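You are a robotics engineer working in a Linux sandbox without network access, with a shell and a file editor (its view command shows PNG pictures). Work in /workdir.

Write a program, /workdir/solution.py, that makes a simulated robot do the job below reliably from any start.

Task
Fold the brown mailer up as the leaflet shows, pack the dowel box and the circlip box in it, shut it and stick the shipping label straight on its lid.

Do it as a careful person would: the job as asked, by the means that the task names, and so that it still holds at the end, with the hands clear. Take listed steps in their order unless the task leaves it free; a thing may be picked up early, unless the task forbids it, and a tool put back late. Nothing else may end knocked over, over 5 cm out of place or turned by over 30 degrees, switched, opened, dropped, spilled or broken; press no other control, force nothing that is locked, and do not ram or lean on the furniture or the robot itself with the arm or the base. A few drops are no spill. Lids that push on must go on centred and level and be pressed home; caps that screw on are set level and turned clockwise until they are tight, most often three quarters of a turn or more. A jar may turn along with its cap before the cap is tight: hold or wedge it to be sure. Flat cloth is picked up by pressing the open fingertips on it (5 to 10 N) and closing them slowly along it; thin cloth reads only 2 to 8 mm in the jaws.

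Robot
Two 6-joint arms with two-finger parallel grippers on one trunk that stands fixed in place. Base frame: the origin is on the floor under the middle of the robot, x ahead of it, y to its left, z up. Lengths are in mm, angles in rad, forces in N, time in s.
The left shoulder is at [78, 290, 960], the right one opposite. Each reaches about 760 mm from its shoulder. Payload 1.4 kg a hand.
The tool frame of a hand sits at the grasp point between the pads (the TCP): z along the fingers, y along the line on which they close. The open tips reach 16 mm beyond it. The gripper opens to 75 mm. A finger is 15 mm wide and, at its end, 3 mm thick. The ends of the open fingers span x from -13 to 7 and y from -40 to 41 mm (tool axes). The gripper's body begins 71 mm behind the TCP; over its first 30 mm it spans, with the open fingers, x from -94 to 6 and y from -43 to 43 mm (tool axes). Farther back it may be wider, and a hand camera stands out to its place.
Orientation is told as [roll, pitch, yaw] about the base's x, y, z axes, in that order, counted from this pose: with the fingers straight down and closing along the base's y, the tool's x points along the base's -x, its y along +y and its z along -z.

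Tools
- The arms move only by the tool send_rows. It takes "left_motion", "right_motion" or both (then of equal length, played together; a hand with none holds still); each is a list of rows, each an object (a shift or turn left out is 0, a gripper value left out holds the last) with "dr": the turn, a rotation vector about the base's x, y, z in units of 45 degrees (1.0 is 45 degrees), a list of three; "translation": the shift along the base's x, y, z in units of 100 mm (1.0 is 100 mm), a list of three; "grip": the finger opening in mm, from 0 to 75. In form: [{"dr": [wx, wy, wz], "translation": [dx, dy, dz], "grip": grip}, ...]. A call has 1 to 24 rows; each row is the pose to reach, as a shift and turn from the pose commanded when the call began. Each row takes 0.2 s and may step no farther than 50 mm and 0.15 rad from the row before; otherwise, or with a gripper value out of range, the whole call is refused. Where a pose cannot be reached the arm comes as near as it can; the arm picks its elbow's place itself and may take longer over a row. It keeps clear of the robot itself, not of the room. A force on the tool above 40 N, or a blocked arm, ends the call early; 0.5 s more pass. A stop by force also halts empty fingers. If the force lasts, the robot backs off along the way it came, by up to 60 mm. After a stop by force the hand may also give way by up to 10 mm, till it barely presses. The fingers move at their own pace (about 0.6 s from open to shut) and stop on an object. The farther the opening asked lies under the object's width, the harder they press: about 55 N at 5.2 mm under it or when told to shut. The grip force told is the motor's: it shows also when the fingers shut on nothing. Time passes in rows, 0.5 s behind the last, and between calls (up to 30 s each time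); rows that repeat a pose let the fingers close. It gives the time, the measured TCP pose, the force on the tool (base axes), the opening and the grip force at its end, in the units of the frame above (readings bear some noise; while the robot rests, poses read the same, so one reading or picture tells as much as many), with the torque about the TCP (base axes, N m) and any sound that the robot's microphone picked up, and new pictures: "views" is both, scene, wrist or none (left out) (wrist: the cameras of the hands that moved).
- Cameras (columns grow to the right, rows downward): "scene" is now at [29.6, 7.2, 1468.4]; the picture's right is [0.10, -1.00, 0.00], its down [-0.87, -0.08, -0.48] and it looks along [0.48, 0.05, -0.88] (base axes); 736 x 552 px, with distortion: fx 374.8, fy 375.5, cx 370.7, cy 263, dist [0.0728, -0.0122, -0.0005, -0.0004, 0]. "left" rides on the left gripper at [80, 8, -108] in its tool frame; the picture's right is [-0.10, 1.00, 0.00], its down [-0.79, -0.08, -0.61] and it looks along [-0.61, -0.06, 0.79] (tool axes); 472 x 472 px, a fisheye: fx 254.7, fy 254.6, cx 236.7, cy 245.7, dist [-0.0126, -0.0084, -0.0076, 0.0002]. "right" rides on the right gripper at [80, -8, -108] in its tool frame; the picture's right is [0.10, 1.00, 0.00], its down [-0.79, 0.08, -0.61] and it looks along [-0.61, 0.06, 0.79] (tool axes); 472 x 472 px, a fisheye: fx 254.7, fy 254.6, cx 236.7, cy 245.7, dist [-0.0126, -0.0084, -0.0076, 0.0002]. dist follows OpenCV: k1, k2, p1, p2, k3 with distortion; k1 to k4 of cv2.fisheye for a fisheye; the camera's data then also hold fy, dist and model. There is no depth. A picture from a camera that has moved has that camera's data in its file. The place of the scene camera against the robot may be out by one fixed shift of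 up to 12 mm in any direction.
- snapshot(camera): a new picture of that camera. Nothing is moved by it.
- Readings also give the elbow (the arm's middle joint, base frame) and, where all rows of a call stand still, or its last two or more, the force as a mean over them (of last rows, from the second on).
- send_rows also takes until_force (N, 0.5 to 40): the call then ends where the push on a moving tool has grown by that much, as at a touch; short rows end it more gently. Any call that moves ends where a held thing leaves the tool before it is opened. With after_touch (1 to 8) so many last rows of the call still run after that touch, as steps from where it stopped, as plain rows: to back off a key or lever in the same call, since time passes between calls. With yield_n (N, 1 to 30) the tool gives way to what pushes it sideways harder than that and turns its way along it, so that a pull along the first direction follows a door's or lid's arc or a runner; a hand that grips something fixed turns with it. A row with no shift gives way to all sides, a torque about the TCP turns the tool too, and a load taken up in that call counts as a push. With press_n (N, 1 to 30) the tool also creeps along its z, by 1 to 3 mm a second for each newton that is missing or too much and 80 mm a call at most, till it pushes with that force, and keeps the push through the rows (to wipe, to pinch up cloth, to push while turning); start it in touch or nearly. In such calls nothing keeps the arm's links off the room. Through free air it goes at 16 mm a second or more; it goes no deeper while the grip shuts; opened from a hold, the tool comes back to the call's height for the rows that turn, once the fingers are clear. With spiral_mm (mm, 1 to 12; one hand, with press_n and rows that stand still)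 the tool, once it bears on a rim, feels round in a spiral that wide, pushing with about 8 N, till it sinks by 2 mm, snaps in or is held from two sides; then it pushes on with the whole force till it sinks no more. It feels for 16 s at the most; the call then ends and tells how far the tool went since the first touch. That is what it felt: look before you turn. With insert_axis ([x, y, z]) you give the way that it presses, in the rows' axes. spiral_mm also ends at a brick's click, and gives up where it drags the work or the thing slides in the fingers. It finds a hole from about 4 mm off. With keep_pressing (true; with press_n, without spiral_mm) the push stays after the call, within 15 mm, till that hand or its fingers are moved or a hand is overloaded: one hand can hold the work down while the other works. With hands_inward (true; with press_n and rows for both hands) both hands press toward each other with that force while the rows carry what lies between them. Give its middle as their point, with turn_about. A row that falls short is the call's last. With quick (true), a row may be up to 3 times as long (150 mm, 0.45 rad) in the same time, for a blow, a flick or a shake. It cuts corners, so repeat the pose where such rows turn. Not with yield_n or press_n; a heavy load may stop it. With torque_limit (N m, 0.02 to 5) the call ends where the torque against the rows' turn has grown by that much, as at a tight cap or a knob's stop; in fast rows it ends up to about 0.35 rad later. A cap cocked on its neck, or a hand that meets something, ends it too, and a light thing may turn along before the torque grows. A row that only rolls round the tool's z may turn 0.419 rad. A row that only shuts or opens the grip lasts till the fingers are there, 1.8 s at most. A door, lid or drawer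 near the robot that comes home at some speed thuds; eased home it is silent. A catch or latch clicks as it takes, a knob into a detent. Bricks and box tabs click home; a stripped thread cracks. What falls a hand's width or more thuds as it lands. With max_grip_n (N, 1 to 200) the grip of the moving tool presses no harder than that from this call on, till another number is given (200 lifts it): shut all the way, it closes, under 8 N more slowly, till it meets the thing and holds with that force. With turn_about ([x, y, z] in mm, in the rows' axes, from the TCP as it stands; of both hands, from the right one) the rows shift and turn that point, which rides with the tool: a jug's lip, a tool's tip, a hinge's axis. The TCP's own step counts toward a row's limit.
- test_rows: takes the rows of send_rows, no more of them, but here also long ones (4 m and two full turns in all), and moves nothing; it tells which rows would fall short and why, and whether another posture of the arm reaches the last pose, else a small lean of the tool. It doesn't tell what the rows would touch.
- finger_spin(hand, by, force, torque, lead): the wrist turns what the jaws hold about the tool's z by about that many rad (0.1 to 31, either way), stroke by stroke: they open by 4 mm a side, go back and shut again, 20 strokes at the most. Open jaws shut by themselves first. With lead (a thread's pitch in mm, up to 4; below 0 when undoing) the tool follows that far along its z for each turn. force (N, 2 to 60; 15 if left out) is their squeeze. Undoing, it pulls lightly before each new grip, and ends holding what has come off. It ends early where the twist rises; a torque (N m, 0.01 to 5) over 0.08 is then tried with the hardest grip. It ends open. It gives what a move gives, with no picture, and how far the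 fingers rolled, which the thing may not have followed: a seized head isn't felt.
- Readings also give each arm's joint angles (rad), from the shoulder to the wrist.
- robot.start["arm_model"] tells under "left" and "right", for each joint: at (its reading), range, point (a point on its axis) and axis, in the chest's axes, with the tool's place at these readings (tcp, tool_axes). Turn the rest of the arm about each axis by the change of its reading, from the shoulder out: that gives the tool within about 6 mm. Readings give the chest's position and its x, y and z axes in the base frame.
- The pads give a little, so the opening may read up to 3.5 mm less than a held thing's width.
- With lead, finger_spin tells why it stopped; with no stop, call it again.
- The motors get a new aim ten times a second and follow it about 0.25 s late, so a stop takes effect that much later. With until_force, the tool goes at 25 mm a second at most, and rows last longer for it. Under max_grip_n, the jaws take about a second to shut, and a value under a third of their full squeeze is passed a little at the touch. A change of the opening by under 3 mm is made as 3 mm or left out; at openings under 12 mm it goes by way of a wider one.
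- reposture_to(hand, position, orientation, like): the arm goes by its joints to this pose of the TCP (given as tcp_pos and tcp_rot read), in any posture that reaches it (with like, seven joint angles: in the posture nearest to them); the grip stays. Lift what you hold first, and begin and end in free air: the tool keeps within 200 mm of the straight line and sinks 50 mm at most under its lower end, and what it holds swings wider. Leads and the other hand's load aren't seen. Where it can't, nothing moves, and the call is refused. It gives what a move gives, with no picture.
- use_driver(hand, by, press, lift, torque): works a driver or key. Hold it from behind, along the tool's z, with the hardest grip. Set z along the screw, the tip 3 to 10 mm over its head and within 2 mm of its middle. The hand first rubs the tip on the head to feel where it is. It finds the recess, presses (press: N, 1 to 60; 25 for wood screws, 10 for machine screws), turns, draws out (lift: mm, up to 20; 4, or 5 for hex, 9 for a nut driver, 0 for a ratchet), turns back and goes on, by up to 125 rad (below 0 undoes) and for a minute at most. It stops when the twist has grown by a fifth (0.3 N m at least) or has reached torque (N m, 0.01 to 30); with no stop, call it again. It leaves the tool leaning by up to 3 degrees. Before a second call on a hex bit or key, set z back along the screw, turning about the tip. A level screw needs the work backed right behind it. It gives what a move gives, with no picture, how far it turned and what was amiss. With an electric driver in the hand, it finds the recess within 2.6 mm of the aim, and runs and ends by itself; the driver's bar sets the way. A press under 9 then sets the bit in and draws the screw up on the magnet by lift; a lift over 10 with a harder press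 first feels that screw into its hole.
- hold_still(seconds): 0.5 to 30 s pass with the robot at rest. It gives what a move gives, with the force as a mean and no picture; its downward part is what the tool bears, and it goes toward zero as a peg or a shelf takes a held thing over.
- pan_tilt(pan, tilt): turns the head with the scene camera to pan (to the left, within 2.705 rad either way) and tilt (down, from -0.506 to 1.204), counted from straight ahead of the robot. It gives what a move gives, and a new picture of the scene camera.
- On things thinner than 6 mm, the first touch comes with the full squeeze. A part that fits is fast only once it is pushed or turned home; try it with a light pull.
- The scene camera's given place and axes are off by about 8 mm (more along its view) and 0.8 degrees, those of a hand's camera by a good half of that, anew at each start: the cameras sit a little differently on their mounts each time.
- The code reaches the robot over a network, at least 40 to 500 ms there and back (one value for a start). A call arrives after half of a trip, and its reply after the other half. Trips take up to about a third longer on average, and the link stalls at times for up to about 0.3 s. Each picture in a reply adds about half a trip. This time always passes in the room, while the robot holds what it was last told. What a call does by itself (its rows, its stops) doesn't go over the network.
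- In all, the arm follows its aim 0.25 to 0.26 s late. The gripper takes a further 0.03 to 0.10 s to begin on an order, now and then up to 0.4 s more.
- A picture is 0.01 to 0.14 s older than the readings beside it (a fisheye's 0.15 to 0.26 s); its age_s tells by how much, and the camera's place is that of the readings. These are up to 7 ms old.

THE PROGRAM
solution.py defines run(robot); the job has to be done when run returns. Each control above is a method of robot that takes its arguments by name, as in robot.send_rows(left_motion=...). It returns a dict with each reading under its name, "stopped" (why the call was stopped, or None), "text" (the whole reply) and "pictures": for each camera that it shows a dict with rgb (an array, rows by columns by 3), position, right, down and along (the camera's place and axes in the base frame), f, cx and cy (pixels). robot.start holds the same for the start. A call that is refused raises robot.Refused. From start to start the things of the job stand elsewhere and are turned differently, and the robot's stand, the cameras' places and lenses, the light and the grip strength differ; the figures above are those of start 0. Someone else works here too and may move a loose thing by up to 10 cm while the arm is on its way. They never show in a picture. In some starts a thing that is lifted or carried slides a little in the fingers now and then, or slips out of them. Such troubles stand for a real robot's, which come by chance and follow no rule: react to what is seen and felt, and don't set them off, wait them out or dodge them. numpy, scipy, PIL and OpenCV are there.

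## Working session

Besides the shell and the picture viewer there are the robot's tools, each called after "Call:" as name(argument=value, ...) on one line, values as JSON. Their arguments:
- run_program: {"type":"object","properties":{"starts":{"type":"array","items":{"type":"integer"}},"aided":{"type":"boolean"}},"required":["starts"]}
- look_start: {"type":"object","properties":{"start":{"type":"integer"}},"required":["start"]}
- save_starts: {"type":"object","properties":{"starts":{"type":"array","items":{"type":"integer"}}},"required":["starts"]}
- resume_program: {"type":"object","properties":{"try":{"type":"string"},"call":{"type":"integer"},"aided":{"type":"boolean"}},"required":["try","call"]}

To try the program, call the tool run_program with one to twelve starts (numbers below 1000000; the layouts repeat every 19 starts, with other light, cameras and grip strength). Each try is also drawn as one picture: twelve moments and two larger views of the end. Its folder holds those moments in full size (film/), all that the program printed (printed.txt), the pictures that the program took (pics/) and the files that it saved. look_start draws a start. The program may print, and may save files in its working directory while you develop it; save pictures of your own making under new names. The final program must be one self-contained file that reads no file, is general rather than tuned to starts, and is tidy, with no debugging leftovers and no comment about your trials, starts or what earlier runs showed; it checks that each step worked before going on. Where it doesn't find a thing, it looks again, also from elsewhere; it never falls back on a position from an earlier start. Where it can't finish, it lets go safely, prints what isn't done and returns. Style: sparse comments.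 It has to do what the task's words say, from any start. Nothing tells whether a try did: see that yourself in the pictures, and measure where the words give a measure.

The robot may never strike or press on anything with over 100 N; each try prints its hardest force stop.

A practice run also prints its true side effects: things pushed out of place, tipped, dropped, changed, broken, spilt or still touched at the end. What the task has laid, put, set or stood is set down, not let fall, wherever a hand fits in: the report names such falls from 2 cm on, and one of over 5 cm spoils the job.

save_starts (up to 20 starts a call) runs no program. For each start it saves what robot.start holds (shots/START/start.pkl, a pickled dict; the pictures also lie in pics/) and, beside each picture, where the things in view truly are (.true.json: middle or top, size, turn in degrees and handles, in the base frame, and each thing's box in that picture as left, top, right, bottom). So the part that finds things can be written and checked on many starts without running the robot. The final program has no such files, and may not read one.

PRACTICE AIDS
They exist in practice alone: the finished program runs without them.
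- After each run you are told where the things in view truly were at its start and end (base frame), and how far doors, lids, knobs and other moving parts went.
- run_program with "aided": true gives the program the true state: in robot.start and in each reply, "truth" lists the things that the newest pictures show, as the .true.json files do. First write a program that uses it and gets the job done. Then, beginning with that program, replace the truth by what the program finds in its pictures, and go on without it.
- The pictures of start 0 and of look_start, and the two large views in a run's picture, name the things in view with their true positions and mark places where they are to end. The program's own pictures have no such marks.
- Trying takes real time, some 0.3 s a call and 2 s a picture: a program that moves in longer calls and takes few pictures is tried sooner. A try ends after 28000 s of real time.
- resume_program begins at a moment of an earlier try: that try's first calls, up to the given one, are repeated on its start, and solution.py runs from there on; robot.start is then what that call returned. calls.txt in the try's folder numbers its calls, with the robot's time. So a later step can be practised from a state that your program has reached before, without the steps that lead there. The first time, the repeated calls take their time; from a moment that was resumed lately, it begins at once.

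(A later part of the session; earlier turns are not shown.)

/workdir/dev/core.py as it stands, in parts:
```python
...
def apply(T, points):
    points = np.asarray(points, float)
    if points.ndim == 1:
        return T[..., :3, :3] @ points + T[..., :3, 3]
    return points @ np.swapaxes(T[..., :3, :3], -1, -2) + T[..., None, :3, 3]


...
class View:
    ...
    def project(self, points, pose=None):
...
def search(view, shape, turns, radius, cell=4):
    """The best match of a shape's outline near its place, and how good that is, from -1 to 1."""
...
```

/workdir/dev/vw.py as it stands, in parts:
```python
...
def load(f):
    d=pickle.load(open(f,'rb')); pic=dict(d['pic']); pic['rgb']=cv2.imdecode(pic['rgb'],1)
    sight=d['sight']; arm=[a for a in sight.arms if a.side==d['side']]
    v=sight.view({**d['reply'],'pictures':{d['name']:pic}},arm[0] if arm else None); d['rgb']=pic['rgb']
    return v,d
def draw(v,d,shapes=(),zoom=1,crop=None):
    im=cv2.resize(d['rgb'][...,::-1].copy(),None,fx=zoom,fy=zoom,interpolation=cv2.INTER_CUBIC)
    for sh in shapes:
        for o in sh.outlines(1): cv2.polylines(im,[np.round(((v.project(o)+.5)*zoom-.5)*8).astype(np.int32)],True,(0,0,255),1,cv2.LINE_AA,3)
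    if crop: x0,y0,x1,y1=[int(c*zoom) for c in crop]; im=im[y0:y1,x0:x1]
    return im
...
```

```bash
cd /workdir; cat src/b_arm.py; cat dev/vw.py; cat dev/ed.py
```

```text
# ---------------------------------------------------------------- the arms

DOWN = np.diag([-1.0, 1.0, -1.0])
LOWEST = vec(-2.5, -1.515, 0.37, -1.515, -1.515, -2.039)
HIGHEST = vec(2.5, 2.039, 3.034, 1.515, 1.515, 2.039)
STIFFNESS = vec(80, 80, 80, 12, 10, 10)           # N m / rad, of the joints' control
FLEX = vec(1.0, 1.0, 1.5, 13, 13, 13) * 1e-3      # rad / N m, unseen by the motors
MASSES = vec(1.2, 0.85, 0.4, 0.35, 0.55)
WRIST_TO_TCP = vec(44, 0, 166.3)
CHEST = Block((0, 0, 0), (310, 760, 110), shift(0, 0, 790))

FINGER = np.array([(7, 0, 16), (-13, 0, 13), (7, 3, 16), (-13, 3, 13), (6, 9, -9), (-33, 5, -9),
                   (6, 18, -30), (-63, 8, -30), (6, 0, -52), (6, 28, -52), (-40, 28, -52),
                   (-94, 0, -50), (-94, 12, -50), (6, 33, -71), (-44, 33, -71), (-94, 33, -71)], float)
HAND = [cuboid((6, -44, -94), (-43, 0, 43), (-71, -85)), cylinder((-44, 0, -85), (-44, 0, -195), 30),
        cuboid((0, 35, 70), (-6, 6), (-114, -126)), cuboid((70, 102), (-20, 20), (-100, -136))]
WRIST = [cylinder((30, 0, 0), (100, 0, 0), 33), cylinder((60, 0, 0), (60, 0, 74), 30),
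         cylinder((0, -38, 74), (0, 38, 74), 36)]
FOREARM = cylinder((0, 0, 45), (245, 0, 60), 42, 6)
UPPER_ARM = cylinder((0, 0, 0), (0, 0, 290), 55, 4)

# Errors of an arm: shift of its base, joint offsets, shift and turn of its camera.
ARM_ERROR = np.repeat([4, 0.015, 0.045, 5, 0.008], 3)


class Arm:
    """Kinematics of one arm, with the errors found by calibration."""

    def __init__(self, side):
        self.side = side
        self.name = 'right' if side == RIGHT else 'left'
        self.base = vec(60, -300 * side, 960)
        self.error = np.zeros(len(ARM_ERROR))

    def joints(self, reply):
        a, s = reply[self.name + '_joint angles'], self.side
        return vec(s * a[0], a[1], a[3], a[4], s * (np.pi / 2 - a[5]), -s * a[6])

    def read_pose(self, reply):
        turn = Rotation.from_euler('xyz', reply[self.name + '_tcp_rot']).as_matrix()
        return frame(turn @ DOWN, reply[self.name + '_tcp_pos'])

    def links(self, q):
        """Frames of the upper arm, forearm, wrist, hand's shaft and tool."""
        a = np.degrees(np.moveaxis(q, -1, 0))
        upper = frame(rz(a[0]), self.base) @ frame(ry(a[1]), (20, 0, 0))
        fore = upper @ frame(ry(a[2] - 90), (0, 0, 264))
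        wrist = fore @ frame(ry(a[3] - 90), (245, 0, 60)) @ shift(0, 0, -74)
        shaft = wrist @ frame(rx(a[4]))
        return upper, fore, wrist, shaft, shaft @ frame(rz(a[5]) @ DOWN) @ shift(*WRIST_TO_TCP)

    def forward(self, q):
        return self.links(q)[-1]

    def axes(self, q):
        upper, fore, wrist, shaft, tool = self.links(q)
        points = [self.base, upper[:3, 3], fore[:3, 3], apply(wrist, (0, 0, 74)), wrist[:3, 3], wrist[:3, 3]]
        return np.array(points), np.array([(0, 0, 1), *[upper[:3, 1]] * 3, wrist[:3, 0], shaft[:3, 2]]), tool

    def jacobian(self, q):
        points, axes, tool = self.axes(q)
        return np.vstack([np.cross(axes, tool[:3, 3] - points).T, axes.T])

    def solve(self, T):
        """Joint angles for a pose or an array of poses; out of reach, the elbow is overstretched."""
        R = T[..., :3, :3]
        w = T[..., :3, 3] - R @ WRIST_TO_TCP - self.base
        swing = np.arctan2(w[..., 1], w[..., 0])
        M = rz(-np.degrees(swing)) @ R @ DOWN
        pitch = np.arctan2(M[..., 0, 2], M[..., 2, 2])
        x = np.hypot(w[..., 0], w[..., 1]) - 20 + 74 * np.sin(pitch)
        z = w[..., 2] + 74 * np.cos(pitch)
        fore = np.hypot(245, 60)
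        stretch = (x * x + z * z - 264 ** 2 - fore ** 2) / (2 * 264 * fore)
        bend = np.arccos(np.clip(stretch, -1, 1)) - 2 * np.clip(stretch - 1, 0, 0.5)
        shoulder = np.arctan2(x, z) - np.arctan2(fore * np.sin(bend), 264 + fore * np.cos(bend))
        elbow = bend + np.arctan2(60, 245)
        return np.stack([swing, shoulder, elbow, pitch + np.pi - shoulder - elbow,
                         np.arcsin(np.clip(-M[..., 1, 2], -1, 1)), np.arctan2(M[..., 1, 0], M[..., 1, 1])], -1)

    def sag(self, q):
        p, axes, tool = self.axes(q)
        centres = np.array([(p[1] + p[2]) / 2, (p[2] + p[3]) / 2, (p[3] + p[4]) / 2, p[4],
                            apply(tool, (-40, 0, -100))])
        levers = np.array([MASSES[max(j - 1, 0):] @ (centres[max(j - 1, 0):] - p[j]) for j in range(6)])
        return FLEX * (np.cross(levers, (0, 0, -9.81e-3)) * axes).sum(1)

    def true_joints(self, q, error=None):
        error = self.error if error is None else error
        return q + error[3:9] + self.sag(q)

    def true_pose(self, q, error=None):
        error = self.error if error is None else error
        return shift(*error[:3]) @ self.forward(self.true_joints(q, error))

    def joints_for(self, T):
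        """Readings at which the tool truly is at T, leaving out the sag."""
        return self.solve(shift(*-self.error[:3]) @ T) - self.error[3:9]

    def nearest(self, T):
        """Readings within the joints' ranges that bring the tool truly nearest to T."""
        wanted = self.joints_for(T)
        wanted = wanted - self.sag(wanted)
        q, weight = np.clip(wanted, LOWEST, HIGHEST), np.repeat([1, 120], 3)
        for _ in range(0 if (q == wanted).all() else 4):
            slopes = np.vstack([weight[:, None] * self.jacobian(q), 15 * np.eye(6)])
            misses = np.r_[weight * difference(self.true_pose(q), T), np.zeros(6)]
            q = q + lsq_linear(slopes, misses, (LOWEST - q, HIGHEST - q), 'bvls').x
        return q

    def within(self, T):
        """The pose, bent to the joints' ranges where it lies beyond them."""
        q = self.solve(T)
        return T if joint_room(q) > -1 else self.forward(np.clip(q, LOWEST, HIGHEST))

    def command(self, T, force, moment):
        """Pose to command so that the tool truly is at T and exerts that force and moment."""
        q = self.nearest(T)
        lead = self.jacobian(q).T @ np.r_[force, moment] / 1000 / STIFFNESS
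        return self.forward(np.clip(q + lead / max(1, abs(lead).max() / 0.225), LOWEST, HIGHEST))

    def solids(self, q, opening):
        """Convex point sets that cover the fingers, hand, wrist, forearm and upper arm."""
        upper, fore, wrist, _, tool = [shift(*self.error[:3]) @ T for T in self.links(q)]
        finger = FINGER + (0, opening / 2, 0)
        return ([apply(tool, part) for part in (finger, finger * (1, -1, 1), *HAND)]
                + [apply(wrist, part) for part in WRIST] + [apply(fore, FOREARM), apply(upper, UPPER_ARM)])


def joint_room(q):
    return np.degrees(np.minimum(q - LOWEST, HIGHEST - q).min(-1))


import sys; sys.path.insert(0,'/workdir/dev')
import pickle,glob,numpy as np,cv2,copy
from core import *
np.set_printoptions(precision=1,suppress=True,linewidth=200)
NAMES={'front':'fw','back':'bw','lid':'lid','tuck':'tf'}
for s,c in((1,'r'),(-1,'l')): NAMES.update({('outer',s):c+'ow',('top',s):c+'wt',('inner',s):c+'iw',('front ear',s):c+'fe',('back ear',s):c+'be',('wing',s):c+'lw'})
def load(f):
    d=pickle.load(open(f,'rb')); pic=dict(d['pic']); pic['rgb']=cv2.imdecode(pic['rgb'],1)
    sight=d['sight']; arm=[a for a in sight.arms if a.side==d['side']]
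    v=sight.view({**d['reply'],'pictures':{d['name']:pic}},arm[0] if arm else None); d['rgb']=pic['rgb']
    return v,d
def draw(v,d,shapes=(),zoom=1,crop=None):
    im=cv2.resize(d['rgb'][...,::-1].copy(),None,fx=zoom,fy=zoom,interpolation=cv2.INTER_CUBIC)
    for sh in shapes:
        for o in sh.outlines(1): cv2.polylines(im,[np.round(((v.project(o)+.5)*zoom-.5)*8).astype(np.int32)],True,(0,0,255),1,cv2.LINE_AA,3)
    if crop: x0,y0,x1,y1=[int(c*zoom) for c in crop]; im=im[y0:y1,x0:x1]
    return im
if __name__=='__main__':
    # vw.py out zoom file[:x0,y0,x1,y1][+] ...
    ims=[]
    for a in sys.argv[3:]:
        plus=a.endswith('+'); a=a.rstrip('+'); f,*c=a.split(':'); v,d=load(glob.glob('/workdir/runs/'+f+'*')[0])
        ims.append(draw(v,d,[d['mailer']] if plus else [],float(sys.argv[2]),list(map(int,c[0].split(','))) if c else None))
    h=max(i.shape[0] for i in ims); cv2.imwrite(sys.argv[1],np.hstack([np.pad(i,((0,h-i.shape[0]),(0,4),(0,0))) for i in ims]))
import glob
def sub(a,b,count=1):
    hits=[f for f in sorted(glob.glob('/workdir/src/*.py')) if a in open(f).read()]
    assert len(hits)==1,(len(hits),a[:80])
    s=open(hits[0]).read(); assert count==0 or s.count(a)==count,(s.count(a),a[:80])
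    open(hits[0],'w').write(s.replace(a,b))
def between(a,b,new):
    """replace from the start of a up to (not including) b"""
    hits=[f for f in sorted(glob.glob('/workdir/src/*.py')) if a in open(f).read()]
    assert len(hits)==1,(len(hits),a[:80])
    s=open(hits[0]).read(); assert s.count(a)==1,a; i=s.index(a); j=s.index(b,i+1) if b else len(s)
    open(hits[0],'w').write(s[:i]+new+s[j:])
```

```bash
cd /workdir; sed -n '/== 7/,/== 8/p' runs/106_start72/log.txt | cut -c1-190 | sed -n 14,48p
```

```text
235 second_side/carry/renew_hold R[ 52. -52.  42.] lag[ 3. -4. -9.] f[-2.  1. 10.] g2.6 M374,-86,-91 
237 second_side/raise_side/hook L[-222.    8.    0.] lag[-1.  0. -1.] f[1. 1. 7.] g35.8 M374,-86,-91 
238 second_side/raise_side/hook L[-214.    8.   19.] lag[-0. -3. -6.] f[-6.  1. -1.] g36.5 M371,-85,-90 low=5
239 second_side/raise_side/hook L[-214.    8.   19.] lag[-2. -4. -5.] f[-7.  1.  0.] g36.5 M371,-85,-90 low=3
240 second_side/raise_side L[-178.  -10.   30.] lag[-25.  -1. -13.] f[-9. -1.  2.] g36.6 M372,-88,-91 low=-0 lwt=11 liw=12
241 second_side/raise_side/pinch L[-172.  -10.   38.] lag[-5.  3.  1.] f[-1.  1.  3.] g1.9 M373,-91,-91 liw=43
242 second_side/raise_side L[-83. -10.  91.] lag[-21.   4.  14.] f[-6.  2.  7.] g1.9 M373,-91,-91 low=62 liw=28
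243 second_side/raise_side L[-185.  -10.  128.] lag[-1. -1. -6.] f[ 1.  1. -0.] g61.9 M373,-91,-91 lwt=4 liw=21
244   fit card [374. -99. -92.] share 0.75 err 1.1,-7.6,-1.1 bw=93(91) lid=-31(-26) [1]
245 second_side/latch_side/renew_hold R[ 52. -52.  42.] lag[ 3. -4. -9.] f[-2.  0. 12.] g2.6 M370,-89,-89 
247 second_side/latch_side/roll_side L[-42. -10.  66.] lag[-22.  -3. -11.] f[-3.  0.  2.] g55.5 M369,-90,-89 lwt=7 liw=25
248 second_side/latch_side/roll_side L[-46.   2.  40.] lag[-22.  -1.  11.] f[-4. -1.  7.] g47.0 M369,-90,-89 low=67 lwt=10 liw=31
249 second_side/latch_side/roll_side L[-66.  20.  26.] lag[-44.   2.   6.] f[-4.  1.  4.] g29.4 M370,-93,-91 low=28 lwt=50 liw=46 lbe=85
251 second_side/latch_side/seat_side L[-87.  22.   7.] lag[-51.  -2.   3.] f[-3.  1. 24.] g13.0 M370,-94,-91 low=-0 lwt=82 liw=35
253 second_side/latch_side/seat_side L[-87.  22.   7.] lag[-50.  -2.   3.] f[-5. -1. 22.] g13.0 M370,-94,-91 lwt=86
255 second_side/latch_side/seat_side L[-87.  22.   7.] lag[-50.  -1.   4.] f[-3. -2. 23.] g13.0 M370,-95,-91 
256 !! stopped in row 18 (left hand): the held thing left the tool; the commanded pose is now the measured one
258 second_side/latch_side/seat_side L[-87.  22.   7.] lag[-47.  -3.   4.] f[-4. -2. 22.] g13.1 M371,-97,-90 liw=31
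260 second_side/latch_side/seat_side L[-87.  22.   7.] lag[-47.  -3.   4.] f[-4. -1. 23.] g13.4 M371,-97,-90 
262 second_side/latch_side/seat_side L[-87.  22.   7.] lag[-45.  -2.   5.] f[-4. -1. 22.] g11.5 M371,-100,-90 lwt=91 liw=25
264 second_side/latch_side/seat_side L[-87.  22.   7.] lag[-45.  -2.   5.] f[-5. -2. 23.] g11.7 M371,-100,-91 
266 second_side/latch_side/seat_side L[-87.  22.   7.] lag[-44.  -2.   5.] f[-3. -1. 22.] g11.5 M371,-100,-90 
268 second_side/latch_side/seat_side L[-87.  22.   7.] lag[-44.  -2.   4.] f[-4. -0. 23.] g11.7 M371,-100,-91 
270 second_side/latch_side/seat_side L[-87.  22.   7.] lag[-41.  -3.   5.] f[-3. -2. 23.] g13.6 M372,-102,-91 
272 second_side/latch_side/seat_side L[-87.  22.   7.] lag[-41.  -2.   5.] f[-3. -3. 22.] g13.8 M372,-102,-91 
274 second_side/latch_side/seat_side L[-87.  22.   7.] lag[-41.  -3.   4.] f[-3. -1. 22.] g13.6 M372,-102,-91 
276 second_side/latch_side/seat_side L[-87.  22.   7.] lag[-41.  -2.   4.] f[-3. -0. 23.] g13.8 M372,-102,-91 
278 second_side/latch_side/seat_side L[-87.  22.   7.] lag[-41.  -3.   4.] f[-4. -1. 23.] g13.4 M372,-103,-91 
279 second_side/latch_side/seat_side L[-85.   0.  95.] lag[ 1. -3. -6.] f[-0.  0. -1.] g26.1 M372,-103,-91 low=35 lwt=66
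281   fit card [ 373. -111.  -92.] share 0.77 err 1.2,-8.0,-0.9 bw=92(88) lid=-34(-26) [1]
281   fit card [ 373. -111.  -92.] share 0.97 err 1.2,-7.5,-0.8 low=17(35) lwt=64(54) liw=12(22) lbe=87(85) lfe=90(90) bw=91(88) lid=-32(-26) [1]
282 second_side/latch_side/renew_hold R[ 52. -52.  42.] lag[ 8. -4. -9.] f[-2. -0.  9.] g2.6 M368,-105,-88 lwt=54 liw=22 bw=88
283   fit card [ 370. -114.  -89.] share 0.81 err 2.0,-9.1,-1.5 bw=90(88) lid=-31(-26) [1]
283   fit card [ 370. -114.  -89.] share 0.95 err 2.0,-8.8,-1.4 low=17(35) lwt=55(54) liw=20(22) lbe=85(85) lfe=90(90) bw=90(88) lid=-29(-26) [1]
285 second_side/latch_side/roll_side L[-42. -10.  66.] lag[-30.  -2. -15.] f[-6. -1.  3.] g56.3 M369,-110,-89 lwt=95
```

```bash
cd /workdir; cat > /tmp/side_tab.py <<'E'
import glob,re,sys
for d in sorted(sum((glob.glob(f'/workdir/runs/{r}_*') for r in sys.argv[1:]),[])):
    L=open(d+'/log.txt').read().split('\n'); cur=[]
    for l in L+['']:
        if 'raise_side' in l and 'travel' not in l and 'lag[' in l:
            m=re.search(r'([RL])\[(.*?)\] lag\[(.*?)\].*? g([\d.]+)',l); s=-1 if m.group(1)=='L' else 1
            lag=[float(x) for x in m.group(3).split()]
            ang=' '.join(re.findall(r'[rl](?:ow|wt|iw)=-?\d+',l))
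            ang=re.sub(r'[rl](ow|wt|iw)=',lambda m:m.group(1)[0] if m.group(1)!='wt' else 't',ang).replace(' ','')
            cur.append(f'{s*lag[0]:.0f},{lag[2]:.0f}'+(f' g{m.group(4)}' if float(m.group(4))<9 else '')+(f' {ang}' if ang else '')); h=m.group(1)
        elif ('latch_side' in l or l=='') and cur:
            print(d[-11:].replace('_start',' '),h,'|'.join(cur)); cur=[]
E
python /tmp/side_tab.py 103 106 | cut -c1-230
```

```text
103 39 R -1,-1|-3,-1 i6t6|-0,-0|4,-1 i17t29|-2,1 g2.0 i14o12|-0,2 g2.0 i-3t8o90|-0,0 i4t13o45
103 39 L 1,-1|-2,-4 i3t3o3|1,-5|9,-6 i18t22|-1,-2 g2.0 o11|1,3 g2.0 i-2t8o90|-1,-4 i3
103 41 R -2,-1|-3,-2 t7i6|-1,-1|2,0 t22o6i17|-3,2 g2.3 o14|-1,2 g2.3 t6o90i-1|2,2 t9o44i6
103 41 L 2,-0|0,-6 o3t3|2,-5 o0i3|1,-3 o12t17i14|-3,-1 g2.3 t21i20|1,0 g2.3 o90t5i0|2,-2 t8i7
103 42 L -1,-2|-3,-2 t7i7|-0,-1|2,-1 t28i19|1,-1 g2.0 t38i14o4|-3,11 g2.0 t9i-4o90|2,0 t18i4o44
103 42 R 1,0|-3,-5 t3o3|-1,-3 i3|4,-2 i14t16o10|-3,-0 g2.0 i19t23|-1,3 g2.0 i0t5o90|-0,-2 i7t10
103 43 L 2,-0|4,-4 i5t5|7,-2|3,-0 i23t25o4|1,-0 g2.1 i17t22o16|6,-3 g2.1 i-1t8o90|-2,0 i5o44
103 43 R -0,-1|-1,-5 i3t3o4|1,-3|7,-5 i15t18o6|1,-2 g2.1 i18t28|1,6 g2.1 i-3t8o90|-1,-2 i4t12
103 44 R 0,-1|1,-2 i7t7|2,-0|-1,1 i15t20o12|-4,2 g2.1 o21|3,-5 g2.1 i-0t7o90|-0,2 i3o44
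103 44 L -0,-1|-1,-6 i3t4o3|0,-3|3,-4 i20t21|-5,-1 g2.1 o15|1,-1 g2.1 i1t5o90|-0,-5 i7t8
103 46 R -0,-1|-2,-4 i5t5|0,-1|-2,1 i14t22o11|-4,2 g2.0 o18|1,-1 g2.0 i-0t6o90|-0,2 i5t10o43
103 46 L 1,-2|-3,-5 o3t3i3|-2,-4|10,-7 t18i15|3,-3 g2.0 t25i28|-2,11 g2.3 o90t5i1|-0,-6 t10i11
103 48 R -1,-0|-4,-3 i6t7|-1,1|4,0 i21t22o3|2,1 g2.1 t29o7|-2,10 g2.1 i-1t7o90|-0,2 i8t13o44
103 48 L -1,-2|-2,-7 t3o3|0,-5 i4|6,-6 i16t19|1,-3 g2.1 i22t27o7|-1,4 g2.1 i-2t7o90|-1,-4 i6t11
103 50 R -1,1|-0,-2 i6t7|2,0|4,1 i17t35|1,-0 g2.0 i11o9|-0,7 g2.0 i-5t11o90|1,1 i2t16o42
103 50 L 1,-2|-1,-6 i3t3o3|2,-5|15,-12 i13t14|3,-5 g2.0 i32t21|-1,8 g2.0 i0t5o90|1,-7 i10t8
103 52 R -0,-1|-2,-2 i6t7|-0,-2|4,-1 i21t27|-1,0 g2.1 i17o12|-1,3 g2.1 i-1t6o90|0,3 i7t11o43
103 52 L -1,-1|-1,-4 i3t3o4|0,-2|5,-3 i21t26o-0|3,-2 g2.3 i24o6|-2,10 g2.3 i-2t7o90|0,-2 i7t11
103 53 L -1,-1|-2,-4 t7i6|0,-1|4,-1 t25i22|1,-1 g2.0 o8t29i19|-1,7 g2.1 o90t7i-2|1,-0 o44t12i7
103 53 R 0,-1|-1,-6 o3|1,-4 i3t4|5,-7 i14t14o10|-2,-3 g2.0 i19t25|0,3 g2.1 i-2t8o90|-1,-1 i4t10
103 54 L -2,-1|-2,-3 i6t6|1,-1|-1,1 i14t17o14|-6,2 g2.2 o21|1,-5 g2.2 i0t5o90|-0,0 i4o44
103 54 R 0,-0|0,-5 i3t3o3|2,-4|2,-3 i16t19o9|-4,-1 g2.2 o16|2,-2 g2.2 i0t6o90|0,-1 i7
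103 55 L 0,0|-0,-3 o4t4i3|1,-2|5,2 o7t22i15|-1,1 g2.2 o14|1,1 g2.2 o90t8i-1|1,-0 o44i4
103 55 R 0,-1|-2,-6 t3o3|1,-5 i3o0|11,-6 i18t17|0,-1 g2.0 i24t21o9|-0,5 g2.2 i-2t6o90|-1,-1 i6
106 57 R -1,-2|-3,-2 i6t6|0,-1|6,-1 i21t23|0,-0 g2.1 o11|-0,4 g2.1 i-0t6o90|-0,2 i8t10o44
106 57 L 1,-1|-2,-6 o4|-0,-4 i3t3|7,-4 i19t24o1|2,-2 g2.1 i27o6|-1,8 g2.1 i0t5o90|-0,-3 i10t10
106 58 R -2,-1|-2,-3 i6t6|1,-1|3,2 i15t20o9|-5,2 g2.0 o18|1,-2 g2.0 i-0t6o90|2,1 i4o45
106 58 L 0,-1|-1,-8 o3|2,-5 i3t4o0|4,-5 i13t13o12|-2,-2 g2.0 i19t24|2,-1 g2.0 i-1t6o90|-0,-6 i6t10
106 59 L -1,-1|-3,-2 i6t7|-1,0|3,0 i22t22o4|-1,1 g2.1 t24o11|-2,6 g2.1 i-0t6o90|-3,2 i8t10o44
106 59 R 0,-2|-2,-6 i4t4o3|0,-5|8,-5 i15t16o8|-4,-0 g2.1 i19t18o17|1,-1 g2.1 i1t4o90|-1,-1 i7
106 60 R -1,-1|-1,-3 t6i6|1,-1|2,-1 t20o8i17|-4,1 g2.2 o18|1,-1 g2.2 t6o90i0|-1,1 o43i6
106 60 L 1,-1|0,-7 o3t3|2,-4 i4|7,-7 o10i13t14|-1,-4 g2.2 i19t25|1,1 g2.2 o90i-1t7|1,-5 i5t10
106 61 L -1,-1|-4,-3 t4i3o4|-2,-2 o0|-0,-1 t16i12o13|-7,3 g2.1 t18i16o20|0,-3 g2.1 t6i1o90|0,-1 i5o44
106 61 R 1,-0|-0,-6 o3|1,-4 i3t3|8,-4 i24t20o-0|5,-2 g2.1 i33|-1,14 g2.2 i2t3o90|1,-1 i13t8
106 64 L 0,-3|-4,-4 i7t8|-1,-1|3,-0 i17t27o3|1,-1 g2.0 i14t31o10|-1,6 g2.0 i-2t7o90|-2,0 i5t14o44
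106 64 R 1,-0|-2,-5 i3t3o3|0,-4|-0,-4 i11t12o15|-5,-1 g2.0 i18t20|1,-0 g2.0 i-0t5o90|1,-3 i6t8
106 66 L -0,-1|-2,-3 i6t7|0,-3|9,-2 i15t19o6|2,1 g2.1 i18t30|-1,8 g2.1 i-3t8o90|-1,3 i4t13o43
106 66 R -0,0|2,-8 o3|4,-4|12,-5 i17t20|1,-2 g2.1 i21t26o8|1,6 g2.1 i-2t7o90|-1,-2 i5t11
106 68 R 0,-1|-2,-2 t8i7|1,-1|5,-0 t26i20|2,-1 g1.9 o10i16|-0,7 g2.2 o90t7i-2|-1,1 o43t12i5
106 68 L 1,-1|-1,-6 t3o3|1,-5 i3|13,-6 i13t14o7|5,-3 g1.9 i27t28o1|1,14 g2.2 i2t6o88|1,-2 i8t12
106 70 R -1,-0|-3,-3 i6t6|-1,-1|3,-1 i19t20o6|-1,2 g2.1 t27o11|-2,4 g2.1 i-1t7o90|-1,3 i6t11o43
106 70 L -0,-1|-2,-7 o3|0,-4 i3t3|6,-4 i20t25o-0|0,-1 g2.1 i23o9|-1,6 g2.1 i-1t6o90|0,-2 i7t9
106 72 R -1,-1|-4,-4 i6t6|-1,0|3,0 i21t24|2,0 g1.9 i18t32o6|-2,10 g2.1 i-3t8o90|0,-0 i6t14o42
106 72 L 1,-1|0,-6 o5|2,-5 o3|25,-13 o-0t11i12|5,1 g1.9 i43|21,14 g1.9 o62i28|1,-6 t4i21
106 74 L -1,-2|-3,-3 t7i6|-1,-2|2,-1 t29i15|2,-1 g2.2 o3t39|-2,10 g2.2 o90t11i-6|-1,-2 o44t19i1
106 74 R 1,-2|-1,-5 i3t3o3|1,-3|7,-2 i21t25o-0|-1,-0 g2.2 o13|1,1 g2.2 i-0t6o90|-0,-2 i6t9
106 75 R -0,-1|-5,-2 t7i6|-2,-2|5,-2 o8t18i15|-2,2 g2.1 o13t26|-2,3 g2.1 o90t7i-2|1,2 o43t11i4
106 75 L 0,-1|0,-5 i3t3o3|2,-5|2,-3 i17t20o8|-3,-1 g2.1 t22o15|1,-0 g2.1 i-1t7o90|2,-2 i4
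```

```bash
cd /workdir; ls runs/106_start72/ | tr '\n' ' '; python - <<'E'
import sys; sys.path.insert(0,'/workdir/dev')
from vw import *
import glob
fs=sorted(glob.glob('/workdir/runs/106_start72/v2[2-8]*s.pkl'))
ims=[]
for f in fs[-5:-1]:
    v,d=load(f); c=v.project(apply(d['mailer'].frame,[(-60,0,40)]))[0].astype(int)
    ims.append(draw(v,d,[],3,(c[0]-80,c[1]-80,c[0]+80,c[1]+70))); print(f,d['where'],{k:round(x) for k,x in d['A'].items() if k[0]=='l' or k in('fw','bw')})
cv2.imwrite('/tmp/a.png',np.hstack(ims))
E
```

```text
calls.txt film film.png keys.txt log.txt pics printed.txt replies.pkl solution.py state00.key state00.pkl state01.key state01.pkl state02.key state02.pkl state03.key state03.pkl state04.key state04.pkl state05.key state05.pkl state06.key state06.pkl state07.key state07.pkl v003s.pkl v006r.pkl v007l.pkl v010r.pkl v011l.pkl v014r.pkl v015l.pkl v018r.pkl v019l.pkl v022r.pkl v023l.pkl v025s.pkl v026s.pkl v029r.pkl v035r.pkl v040s.pkl v042s.pkl v046s.pkl v050s.pkl v051s.pkl v054r.pkl v055l.pkl v058r.pkl v059l.pkl v064s.pkl v088s.pkl v106s.pkl v120s.pkl v128s.pkl v133s.pkl v137s.pkl v147s.pkl v151s.pkl v158s.pkl v164s.pkl v171s.pkl v177s.pkl v183s.pkl v187s.pkl v196s.pkl v205s.pkl v218s.pkl v225s.pkl v229s.pkl v234s.pkl v244s.pkl v281s.pkl v283s.pkl v322s.pkl v324s.pkl v362s.pkl v364s.pkl v402s.pkl v403s.pkl v404r.pkl v405l.pkl /workdir/runs/106_start72/v229s.pkl second_side/carry/look {'fw': 91, 'lfe': 90, 'low': 1, 'lwt': 0, 'liw': 0, 'bw': 91, 'lid': -26, 'llw': 0, 'lbe': 89}
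/workdir/runs/106_start72/v234s.pkl second_side/carry/look {'fw': 91, 'lfe': 90, 'low': 1, 'lwt': 0, 'liw': 0, 'bw': 91, 'lid': -26, 'llw': 0, 'lbe': 89}
/workdir/runs/106_start72/v244s.pkl second_side/raise_side/look {'fw': 91, 'lfe': 90, 'low': 62, 'lwt': 4, 'liw': 21, 'bw': 91, 'lid': -26, 'llw': 0, 'lbe': 89}
/workdir/runs/106_start72/v281s.pkl second_side/latch_side/look {'fw': 91, 'lfe': 90, 'low': 35, 'lwt': 54, 'liw': 22, 'bw': 88, 'lid': -26, 'llw': 0, 'lbe': 85}
```

View /tmp/a.png

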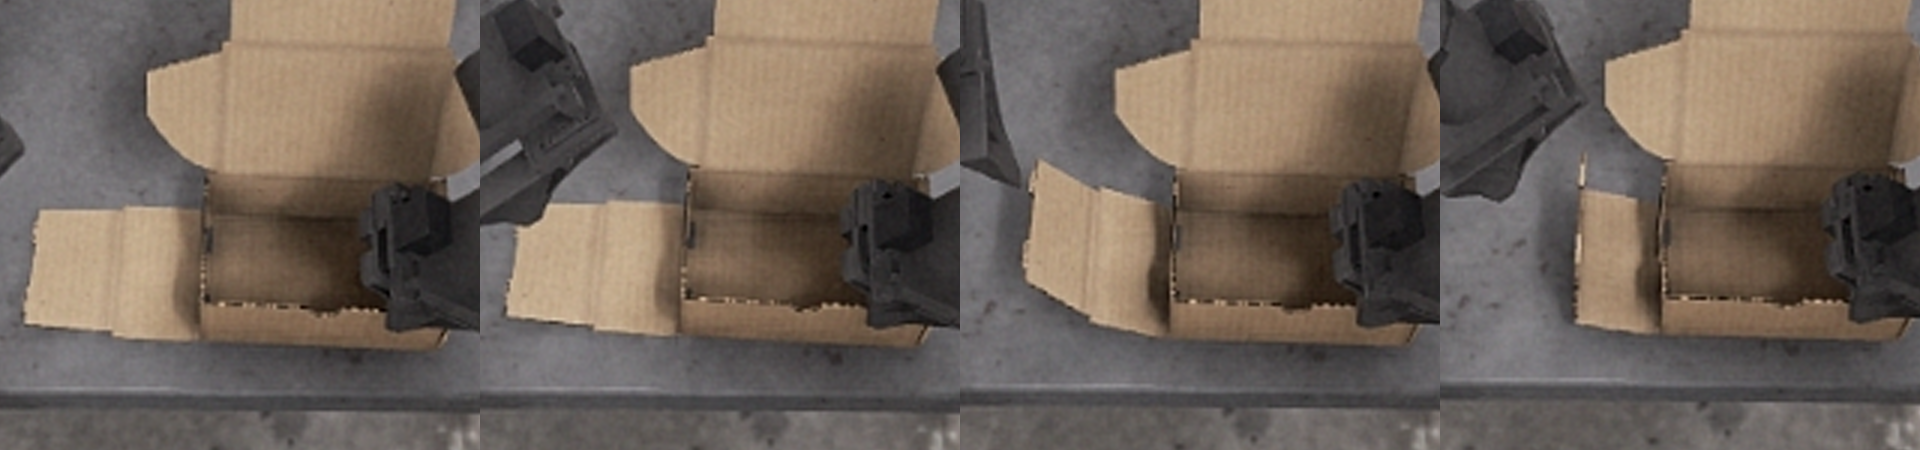

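```bash
cd /workdir; cat src/h_plan.py
```

```text
# ---------------------------------------------------------------- planning

FLOOR_CORNERS = cuboid((-88, 88), (-54, 54), [0])
STANDING = {'front': 86, 'back': 80, 'lid': -30}
STANDING_SIZES = ((0, (180, 112, 66)), (85, (260, 60, 160)), (115, (150, 50, 205)))
BLANK_ENDS = np.array([(125, 10, 0), (-125, 10, 0)])
DRAG_SPOTS = [vec(x * side, y, CARD) for side in SIDES
              for x, y in ((0, -80), (0, 170), (0, 225), (125, 10), (165, 0), (95, -82), (95, 85), (65, 170))]


def for_hand(side, *paths):
    return [(side, way) for path in paths for way in path]


class Stage:
    """What a stretch of the work asks of the mailer's place: ways, room for the card, table under some points.

    With `together`, the hands are at the last two ways at the same time.
    """

    def __init__(self, ways, folds=(), supported=FLOOR_CORNERS, usual=(380, 0, -90), together=False):
        self.ways, self.supported, self.usual, self.together = ways, supported, vec(*usual), together
        self.card = apply(inverse(planar((0, 0, 0))), np.vstack(Mailer((0, 0, 0), folds).outlines(1))[::3])

    def placed(self, place):
        T = planar(place)
        return [(side, way.placed(T, side)) for side, way in self.ways]


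def side_folds(side, outer=90, top=88, inner=91):
    return {('outer', side): outer, ('top', side): top, ('inner', side): inner}


def ear_folds(angle, sides=SIDES):
    return {(ear, side): angle for ear in EARS for side in sides}


FOLDED = {**STANDING, **ear_folds(90), **side_folds(RIGHT), **side_folds(LEFT)}


@cache
def front_stage(first):
    ways = (for_hand(first, FRONT_HOOK.ways, TIP_FLOOR[::3], PINCH_FRONT[:1], LOWER_FLOOR[::3], FRONT_OVER[-1:])
            + for_hand(-first, [PRESS_BACK, PRESS_FLOOR], CLEAR_OF_BACK))
    return Stage(ways, supported=[*FLOOR_CORNERS, (52 * first, -119, 0)], usual=(352, -52 * first, 22 * first - 90))


@cache
def back_stage(first):
    ways = for_hand(first, [by_front_wall(88)]) + for_hand(-first, reach_for_wing(42, 0)[:2], BACK_OVER[::2], BACK_BACK[-1:])
    return Stage(ways, {'front': 89, 'back': 42}, usual=(360, -40 * first, 15 * first - 90))


@cache
def ear_stage():
    paths = [path[1::2] for end in EARS.values() for path in ear_paths(end, 80)] + [[by_front_wall(88)]]
    return Stage(for_hand(RIGHT, *paths) + for_hand(LEFT, *paths), STANDING)


@cache
def side_stage(side, first):
    ways = for_hand(side, SIDE_HOOK.ways, CURL[::2], [PINCH_SIDE], RAISE_SIDE[::2], LEAVE_SIDE[-1:], BEHIND_SIDE,
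                    ROLL_OVER[::3], [by_front_wall(93), rocking(8)[1], seating()[1]])
    ways += for_hand(-side, [*reach_for_lid(74, -30), LID_GRIP.way(-25)] if first else [by_front_wall(93)])
    folds = {**STANDING, **ear_folds(85), **({} if first else side_folds(-side))}
    return Stage(ways, folds, [*FLOOR_CORNERS, (240 * side, 8, 0)], together=not first)


def aside_stage(side):
    return Stage(for_hand(side, [by_front_wall(93)]), FOLDED, usual=(360, 130, -90))


def closing_stage(heading, slope):
    packing = [box_grasp(size).placed(planar(place, CARD)) for size, _, place in BOXES.values()]
    labelling = [laying_label(heading, slope)[1], *leaving_label(heading, slope)[::2]]
    ways = for_hand(RIGHT, packing, WINGS[RIGHT][0], WINGS[RIGHT][1][2::3], REACH_TUCK, SWEEP_TUCK[::3],
                    STEER_DOWN[::4], [PRESS_LID, dab(0, 25)])
    ways += for_hand(LEFT, reach_for_lid(90, -27), WINGS[LEFT][0], WINGS[LEFT][1][2::3], LEAVE_HALF[1:], REACH_BACK,
                     [BACKSTOP], [way.placed(np.eye(4), LEFT) for way in labelling])
    return Stage(ways, FOLDED, usual=(388, 10, -96))


class Room:
    """What stands on the table, and the choice of places and ways that keep clear of it."""

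    def __init__(self, arms, table, leaflet, label):
        self.arms, (self.front, self.right), self.leaflet = arms, table, leaflet
        self.feeder = Block((*apply(label.frame, (0, 31, 0))[:2], label.place[2]), (120, 144, FEEDER_TOP), np.eye(4))
        self.blocks, self.places = [self.leaflet, self.feeder], {}

    def avoid(self, boxes):
        """From now on the mailer's places also keep clear of these boxes."""
        self.blocks, self.places = [self.leaflet, self.feeder, *boxes], {}

    def solids(self, ways):
        """For each hand: its joints at its ways, and points on the hand and forearm."""
        for side, arm in self.arms.items():
            poses = np.array([way.pose for other, way in ways if other == side])
            if len(poses):
                q = arm.joints_for(poses)
                yield q, np.concatenate(arm.solids(q + arm.error[3:9], 50)[:-1], 1)

    def strain(self, ways, blocks=None):
        """Shortfalls of joint room and of clearance; one is slight."""
        parts = [[]]
        for q, points in self.solids(ways):
            parts += [(11 - joint_room(q)) / 4, (50 - np.degrees(q[:, 2])) / 9,
                      (33 - CHEST.distance(points).min(1)) / 7]
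            parts += [(28 - block.distance(points).min(1)) / 8 for block in blocks or self.blocks]
        parts.append([(24 - self.lead_room(side, way)) / 5 for side, way in ways if way.force[2] < -10])
        return np.maximum(np.concatenate(parts), 0)

    def lead_room(self, side, way):
        """A hand that presses is commanded beyond its place, and that pose too must be clear of the chest."""
        arm = self.arms[side]
        solids = arm.solids(arm.solve(arm.command(way.pose, way.force, way.moment)), 20)
        return CHEST.distance(np.vstack(solids[:-1]) - arm.error[:3]).min()

    def inside(self, points):
        return np.minimum(points[..., 0] - self.front, points[..., 1] - self.right)

    def misfit(self, place, stage):
        card, ways = apply(planar(place), stage.card), stage.placed(place)
        clear = [block.distance(card).min() for block in self.blocks]
        clear.append(self.inside(apply(planar(place), stage.supported)).min())
        if stage.together:
            right, left = (points[0] for _, points in self.solids(ways[-2:]))
            clear.append(cKDTree(right).query(left)[0].min() - 10)
        return np.r_[self.strain(ways), np.maximum(22 - vec(*clear), 0) / 4, (place - stage.usual) / (60, 60, 10)]

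    def cost(self, place, stage):
        return float((self.misfit(place, stage) ** 2).sum())

    def suits(self, place, goal, stage):
        off = abs(offset(place, goal))
        return (off < (7, 7, 2.5)).all() or (off < (25, 25, 7)).all() and (
            self.cost(place, stage) < self.cost(goal, stage) + 3)

    def refined(self, place, stage):
        return least_squares(self.misfit, place, x_scale=(10, 10, 2), args=(stage,), max_nfev=25).x

    def best_place(self, stage):
        """Starts from the usual place and, where that ends badly, from the best of some others."""
        def cost(place):
            return self.cost(place, stage)

        if stage not in self.places:
            places = [self.refined(stage.usual, stage)]
            if cost(places[0]) > 10:
                others = sorted(stage.usual + cuboid((-60, -20, 20), range(-160, 81, 40), (-15, 0, 15)), key=cost)
                places += [self.refined(place, stage) for place in others[:3]]
            self.places[stage] = min(places, key=cost)
        return self.places[stage]

    def label_grasp(self, label):
        """Heading and slope of the hand that takes the label, the slope to lay it with, and the stage for that."""
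        options = []
        for heading in range(-30, 41, 10):
            def taking(slope):
                ways = [way.placed(label.frame) for way in taking_label(heading, slope)]
                return (self.strain(for_hand(LEFT, ways), [self.leaflet]) ** 2).sum() + ((slope - 26) / 5) ** 2

            take = min(range(18, 41, 2), key=taking)
            for lay in (30, 37, 44):
                stage = closing_stage(heading, lay)
                cost = taking(take) + self.cost(self.best_place(stage), stage) + (heading / 15) ** 2 + lay / 12
                options.append((cost, heading, take, lay, stage))
        return min(options, key=lambda option: option[0])[1:]

    def swept(self, stages, places):
        """Points low over the table that the mailer or a hand will pass."""
        points = []
        for stage, place in zip(stages, places):
            points += [apply(planar(place), stage.card)]
            points += [solid.reshape(-1, 3) for _, solid in self.solids(stage.placed(place))]
        points = np.vstack(points)
        return points[points[:, 2] < TABLE + 45]

    def reach_cost(self, ways, others):
        return float((self.strain(for_hand(RIGHT, ways), [self.leaflet, self.feeder, *others]) ** 2).sum() / 2)

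    def grasp_cost(self, box, grasp, others):
        return self.reach_cost([grasp.placed(box.frame).but(height * UP) for height in (0, 35, 70, 100)], others)

    def is_far(self, box):
        return np.hypot(*(box.place[:2] - self.arms[RIGHT].base[:2])) > 525

    def best_grasp(self, box, others, pitches=(PACKING_PITCH,)):
        """Its cost, the box turned to suit it, and the grasp."""
        options = product((box, box.changed(by=(0, 0, 180))), [box_grasp(box.size, pitch) for pitch in pitches])
        return min(((self.grasp_cost(*option, others), *option) for option in options), key=lambda option: option[0])

    def pull(self, box):
        """Shut fingers, leaning toward the shoulder, get behind a far box and draw it nearer."""
        toward = box.frame[:3, 3] - self.arms[RIGHT].base
        heading = np.degrees(np.arctan2(toward[1], toward[0]))
        T = planar((*box.place[:2], heading - 90))
        depth = apply(inverse(T), box.outlines()[0])[:, 1].max()
        way = Way((0, depth + 16, 5), hand(90, 0, -38), (-3, 0, 15), 0, pace=10)
        nearer = np.hypot(*toward[:2]) - 490
        return [way.but(by).placed(T) for by in (35 * UP, TCP, (0, -16 - nearer, 0), (0, -nearer, 35))]

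    def parking(self, box, grasp, others, swept):
        """A near place for a box out of the way, from which it can be packed, and its cost."""
        tree, options = cKDTree(swept[:, :2]), []
        for x, y, yaw in product(range(200, 600, 20), range(-500, -80, 20), (90, 135, 180, 225)):
            spot = box.changed(by=vec(x, y, yaw) - box.place)
            rim = spot.outlines()[0][::4]
            clear = min(tree.query(rim[:, :2])[0].min() - 10, self.inside(rim).min() + 15,
                        *(block.distance(rim).min() for block in (self.leaflet, *others)))
            if not self.is_far(spot):
                options.append((max(35 - clear, 0) + np.linalg.norm((spot.place - box.place)[:2]) / 60, spot))
        options.sort(key=lambda option: option[0])
        return min(((cost + self.grasp_cost(spot, grasp, others) + self.best_grasp(spot, others)[0], spot)
                    for cost, spot in options[:120]), key=lambda option: option[0])

    def route(self, place, goal):
        """Places for the blank on its way to the goal, a stroke apart, where it touches nothing."""
        places = []
        for _ in range(12):
            far = np.linalg.norm(apply(planar(goal), BLANK_ENDS) - apply(planar(place), BLANK_ENDS), axis=1).max()
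            if far <= 65:
                break
            place = between(place, goal, 1 / np.ceil(far / 65))
            place = self.refined(place, Stage([], usual=place))
            places.append(place)
        return places + [goal]

    def drag_stroke(self, place, end):
        """Ways for both hands that press on the blank and slide it to that place; they slip by a third."""
        def stroke(side, spot):
            middle = apply(planar(place), (0, 60, 0))
            angle, move = offset(place, end)[2], apply(planar(end), (0, 60, 0)) - middle
            points = [middle + move * t + rz(angle * t) @ (apply(planar(place), spot) - middle)
                      for t in np.linspace(0, 1.45, 5)]
            turn = rz(-90) @ hand(50 * side, -20)
            return pushing([Way(point, turn, grip=0, force=-6 * UP, pace=14) for point in points], 3)

        options = []
        for spots in permutations(DRAG_SPOTS[:8] + DRAG_SPOTS[11:], 2):
            paths = {side: stroke(side, spot) for side, spot in zip(SIDES, spots)}
            apart = min((b.point - a.point)[1] for a, b in zip(*paths.values()))
            if apart > 150:
                ways = [(side, way) for side in SIDES for way in paths[side][::4]]
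                edge = min(self.inside(way.point) for _, way in ways)
                middle = np.linalg.norm(np.mean(spots, 0)[:2] - (0, 50))
                cost = ((self.strain(ways) ** 2).sum() + max(20 - edge, 0) + (max(220 - apart, 0) / 40) ** 2
                        + (middle / 40) ** 2 + (max(abs(spot[0]) for spot in spots) > 150))
                options.append((cost, paths))
        return min(options, key=lambda option: option[0])[1]


def between(place, goal, t):
    """A place on the way to the goal, turning about the middle of the blank."""
    yaw = place[2] + offset(place, goal)[2] * t
    middle = apply(planar(place), (0, 60, 0)) * (1 - t) + apply(planar(goal), (0, 60, 0)) * t
    return vec(*(middle - rz(yaw) @ (0, 60, 0))[:2], yaw)
```

```bash
cd /workdir; cat > /tmp/roll_tab.py <<'E'
import glob,re,sys
for d in sorted(sum((glob.glob(f'/workdir/runs/{r}_*') for r in sys.argv[1:]),[])):
    L=open(d+'/log.txt').read().split('\n'); cur=[]; o=d[-11:].replace('_start',' ')
    for l in L+['']:
        if ('roll_side' in l or 'seat_side' in l) and 'travel' not in l and 'lag[' in l:
            m=re.search(r'([RL])\[(.*?)\] lag\[(.*?)\].*? g([\d.]+)',l); s=-1 if m.group(1)=='L' else 1
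            lag=[float(x) for x in m.group(3).split()]; P=[float(x) for x in m.group(2).split()]
            if P[2]>90: continue
            cur.append(('S' if 'seat' in l else '')+f'{s*lag[0]:.0f},{lag[2]:.0f}'); h=m.group(1)
        elif ('fit card' in l or l=='') and cur:
            o+=f'  {h} '+'|'.join(cur[:7]); cur=[]
    print(o)
E
python /tmp/roll_tab.py 103 106 | cut -c1-200
```

```text
103 39  R 9,-2|-2,4|-0,5|S0,1|S0,2|S-1,-1  L 10,-8|-1,1|-1,5|S-2,-2
103 41  R 7,-2|-3,4|-2,4|S1,0  L 8,-7|-0,2|2,5|S-2,5|S-0,2
103 42  L 9,-2|-2,8|-1,7|S1,1  R 8,-7|-2,2|-0,6|S-4,3
103 43  L 6,-6|-1,1|2,3|S3,4|S6,0  R 9,-8|-1,2|2,2|S-0,5|S2,3
103 44  R 7,-3|-3,4|-0,3|S2,16|S1,16|S1,15|S1,15  L 5,-9|1,1|3,4|S0,3|S2,1
103 46  R 7,-4|-1,3|0,3|S0,0  L 7,-7|-4,3|-2,4|S-3,4|S0,1
103 48  R 9,-2|-2,6|-1,4|S-1,3  L 9,-8|-2,2|1,3|S-2,-2
103 50  R 8,-4|-3,5|-3,4|S-0,4|S1,1  L 10,-8|0,1|2,2|S-2,0
103 52  R 7,-4|-0,3|1,2|S1,0  L 9,-6|-2,2|-1,4|S2,1
103 53  L 7,-4|-1,3|0,2|S0,2  R 7,-7|-1,0|-1,4|S-2,4|S-0,1
103 54  L 7,-3|-3,5|-2,5|S-0,4|S3,-0  R 7,-7|0,1|1,3|S-1,3
103 55  L 7,-2|-1,2|-1,2|S3,3  R 8,-8|-2,2|-2,2|S-7,2|S-2,-1
106 57  R 9,-3|-0,5|0,5|S2,3|S4,2|S4,-1  L 8,-7|-2,1|1,-0|S1,2
106 58  R 7,-2|-1,5|-0,5|S1,-1  L 8,-7|-1,3|1,5|S-1,2|S1,0
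106 59  L 9,-3|-2,5|-2,3|S-2,6|S0,1  R 11,-7|-2,3|-2,4|S-4,8|S-2,1
106 60  R 7,-3|-3,4|-1,3|S-2,-0  L 8,-8|-0,1|2,4|S-0,4|S2,0
106 61  L 13,-1|-3,9|-3,6|S-1,5|S2,3|S1,0  R 8,-6|1,1|2,5|S-1,3|S-0,2
106 64  L 8,-3|-1,5|-1,4|S-3,8|S2,-3  R 7,-8|-2,3|-2,2|S-3,3|S-1,0
106 66  L 9,-3|-2,4|-3,4|S1,7|S2,4|S1,1  R 7,-8|-2,3|-1,2|S-3,4|S-1,1
106 68  R 8,-4|-1,3|-0,3|S0,2  L 10,-8|-2,2|-1,5|S-7,12|S-2,0
106 70  R 8,-4|-2,4|-0,5|S0,-1  L 9,-7|-1,0|1,1|S-3,3|S-0,-1
106 72  R 8,-5|-2,3|-1,3|S-3,5|S-2,-2  L 22,-11|22,11|44,6|S51,3|S50,3|S50,4|S47,4  L 30,-15|26,-2|-10,9|S-11,-3|S-9,-4|S-10,-3|S-11,-4  L 5,-10|-4,2|-10,3|S1,-5|S-0,-4|S-1,-5|S5,-4  L 5,-10|-4,2|-9,2
106 74  L 12,-0|-2,9|-2,5|S-0,1  R 6,-7|-1,1|1,4|S-4,-1
106 75  R 8,-5|-2,5|-1,5|S-4,11|S-2,1|S-1,-2  L 9,-8|-0,1|-1,6|S-9,4|S-4,0
```

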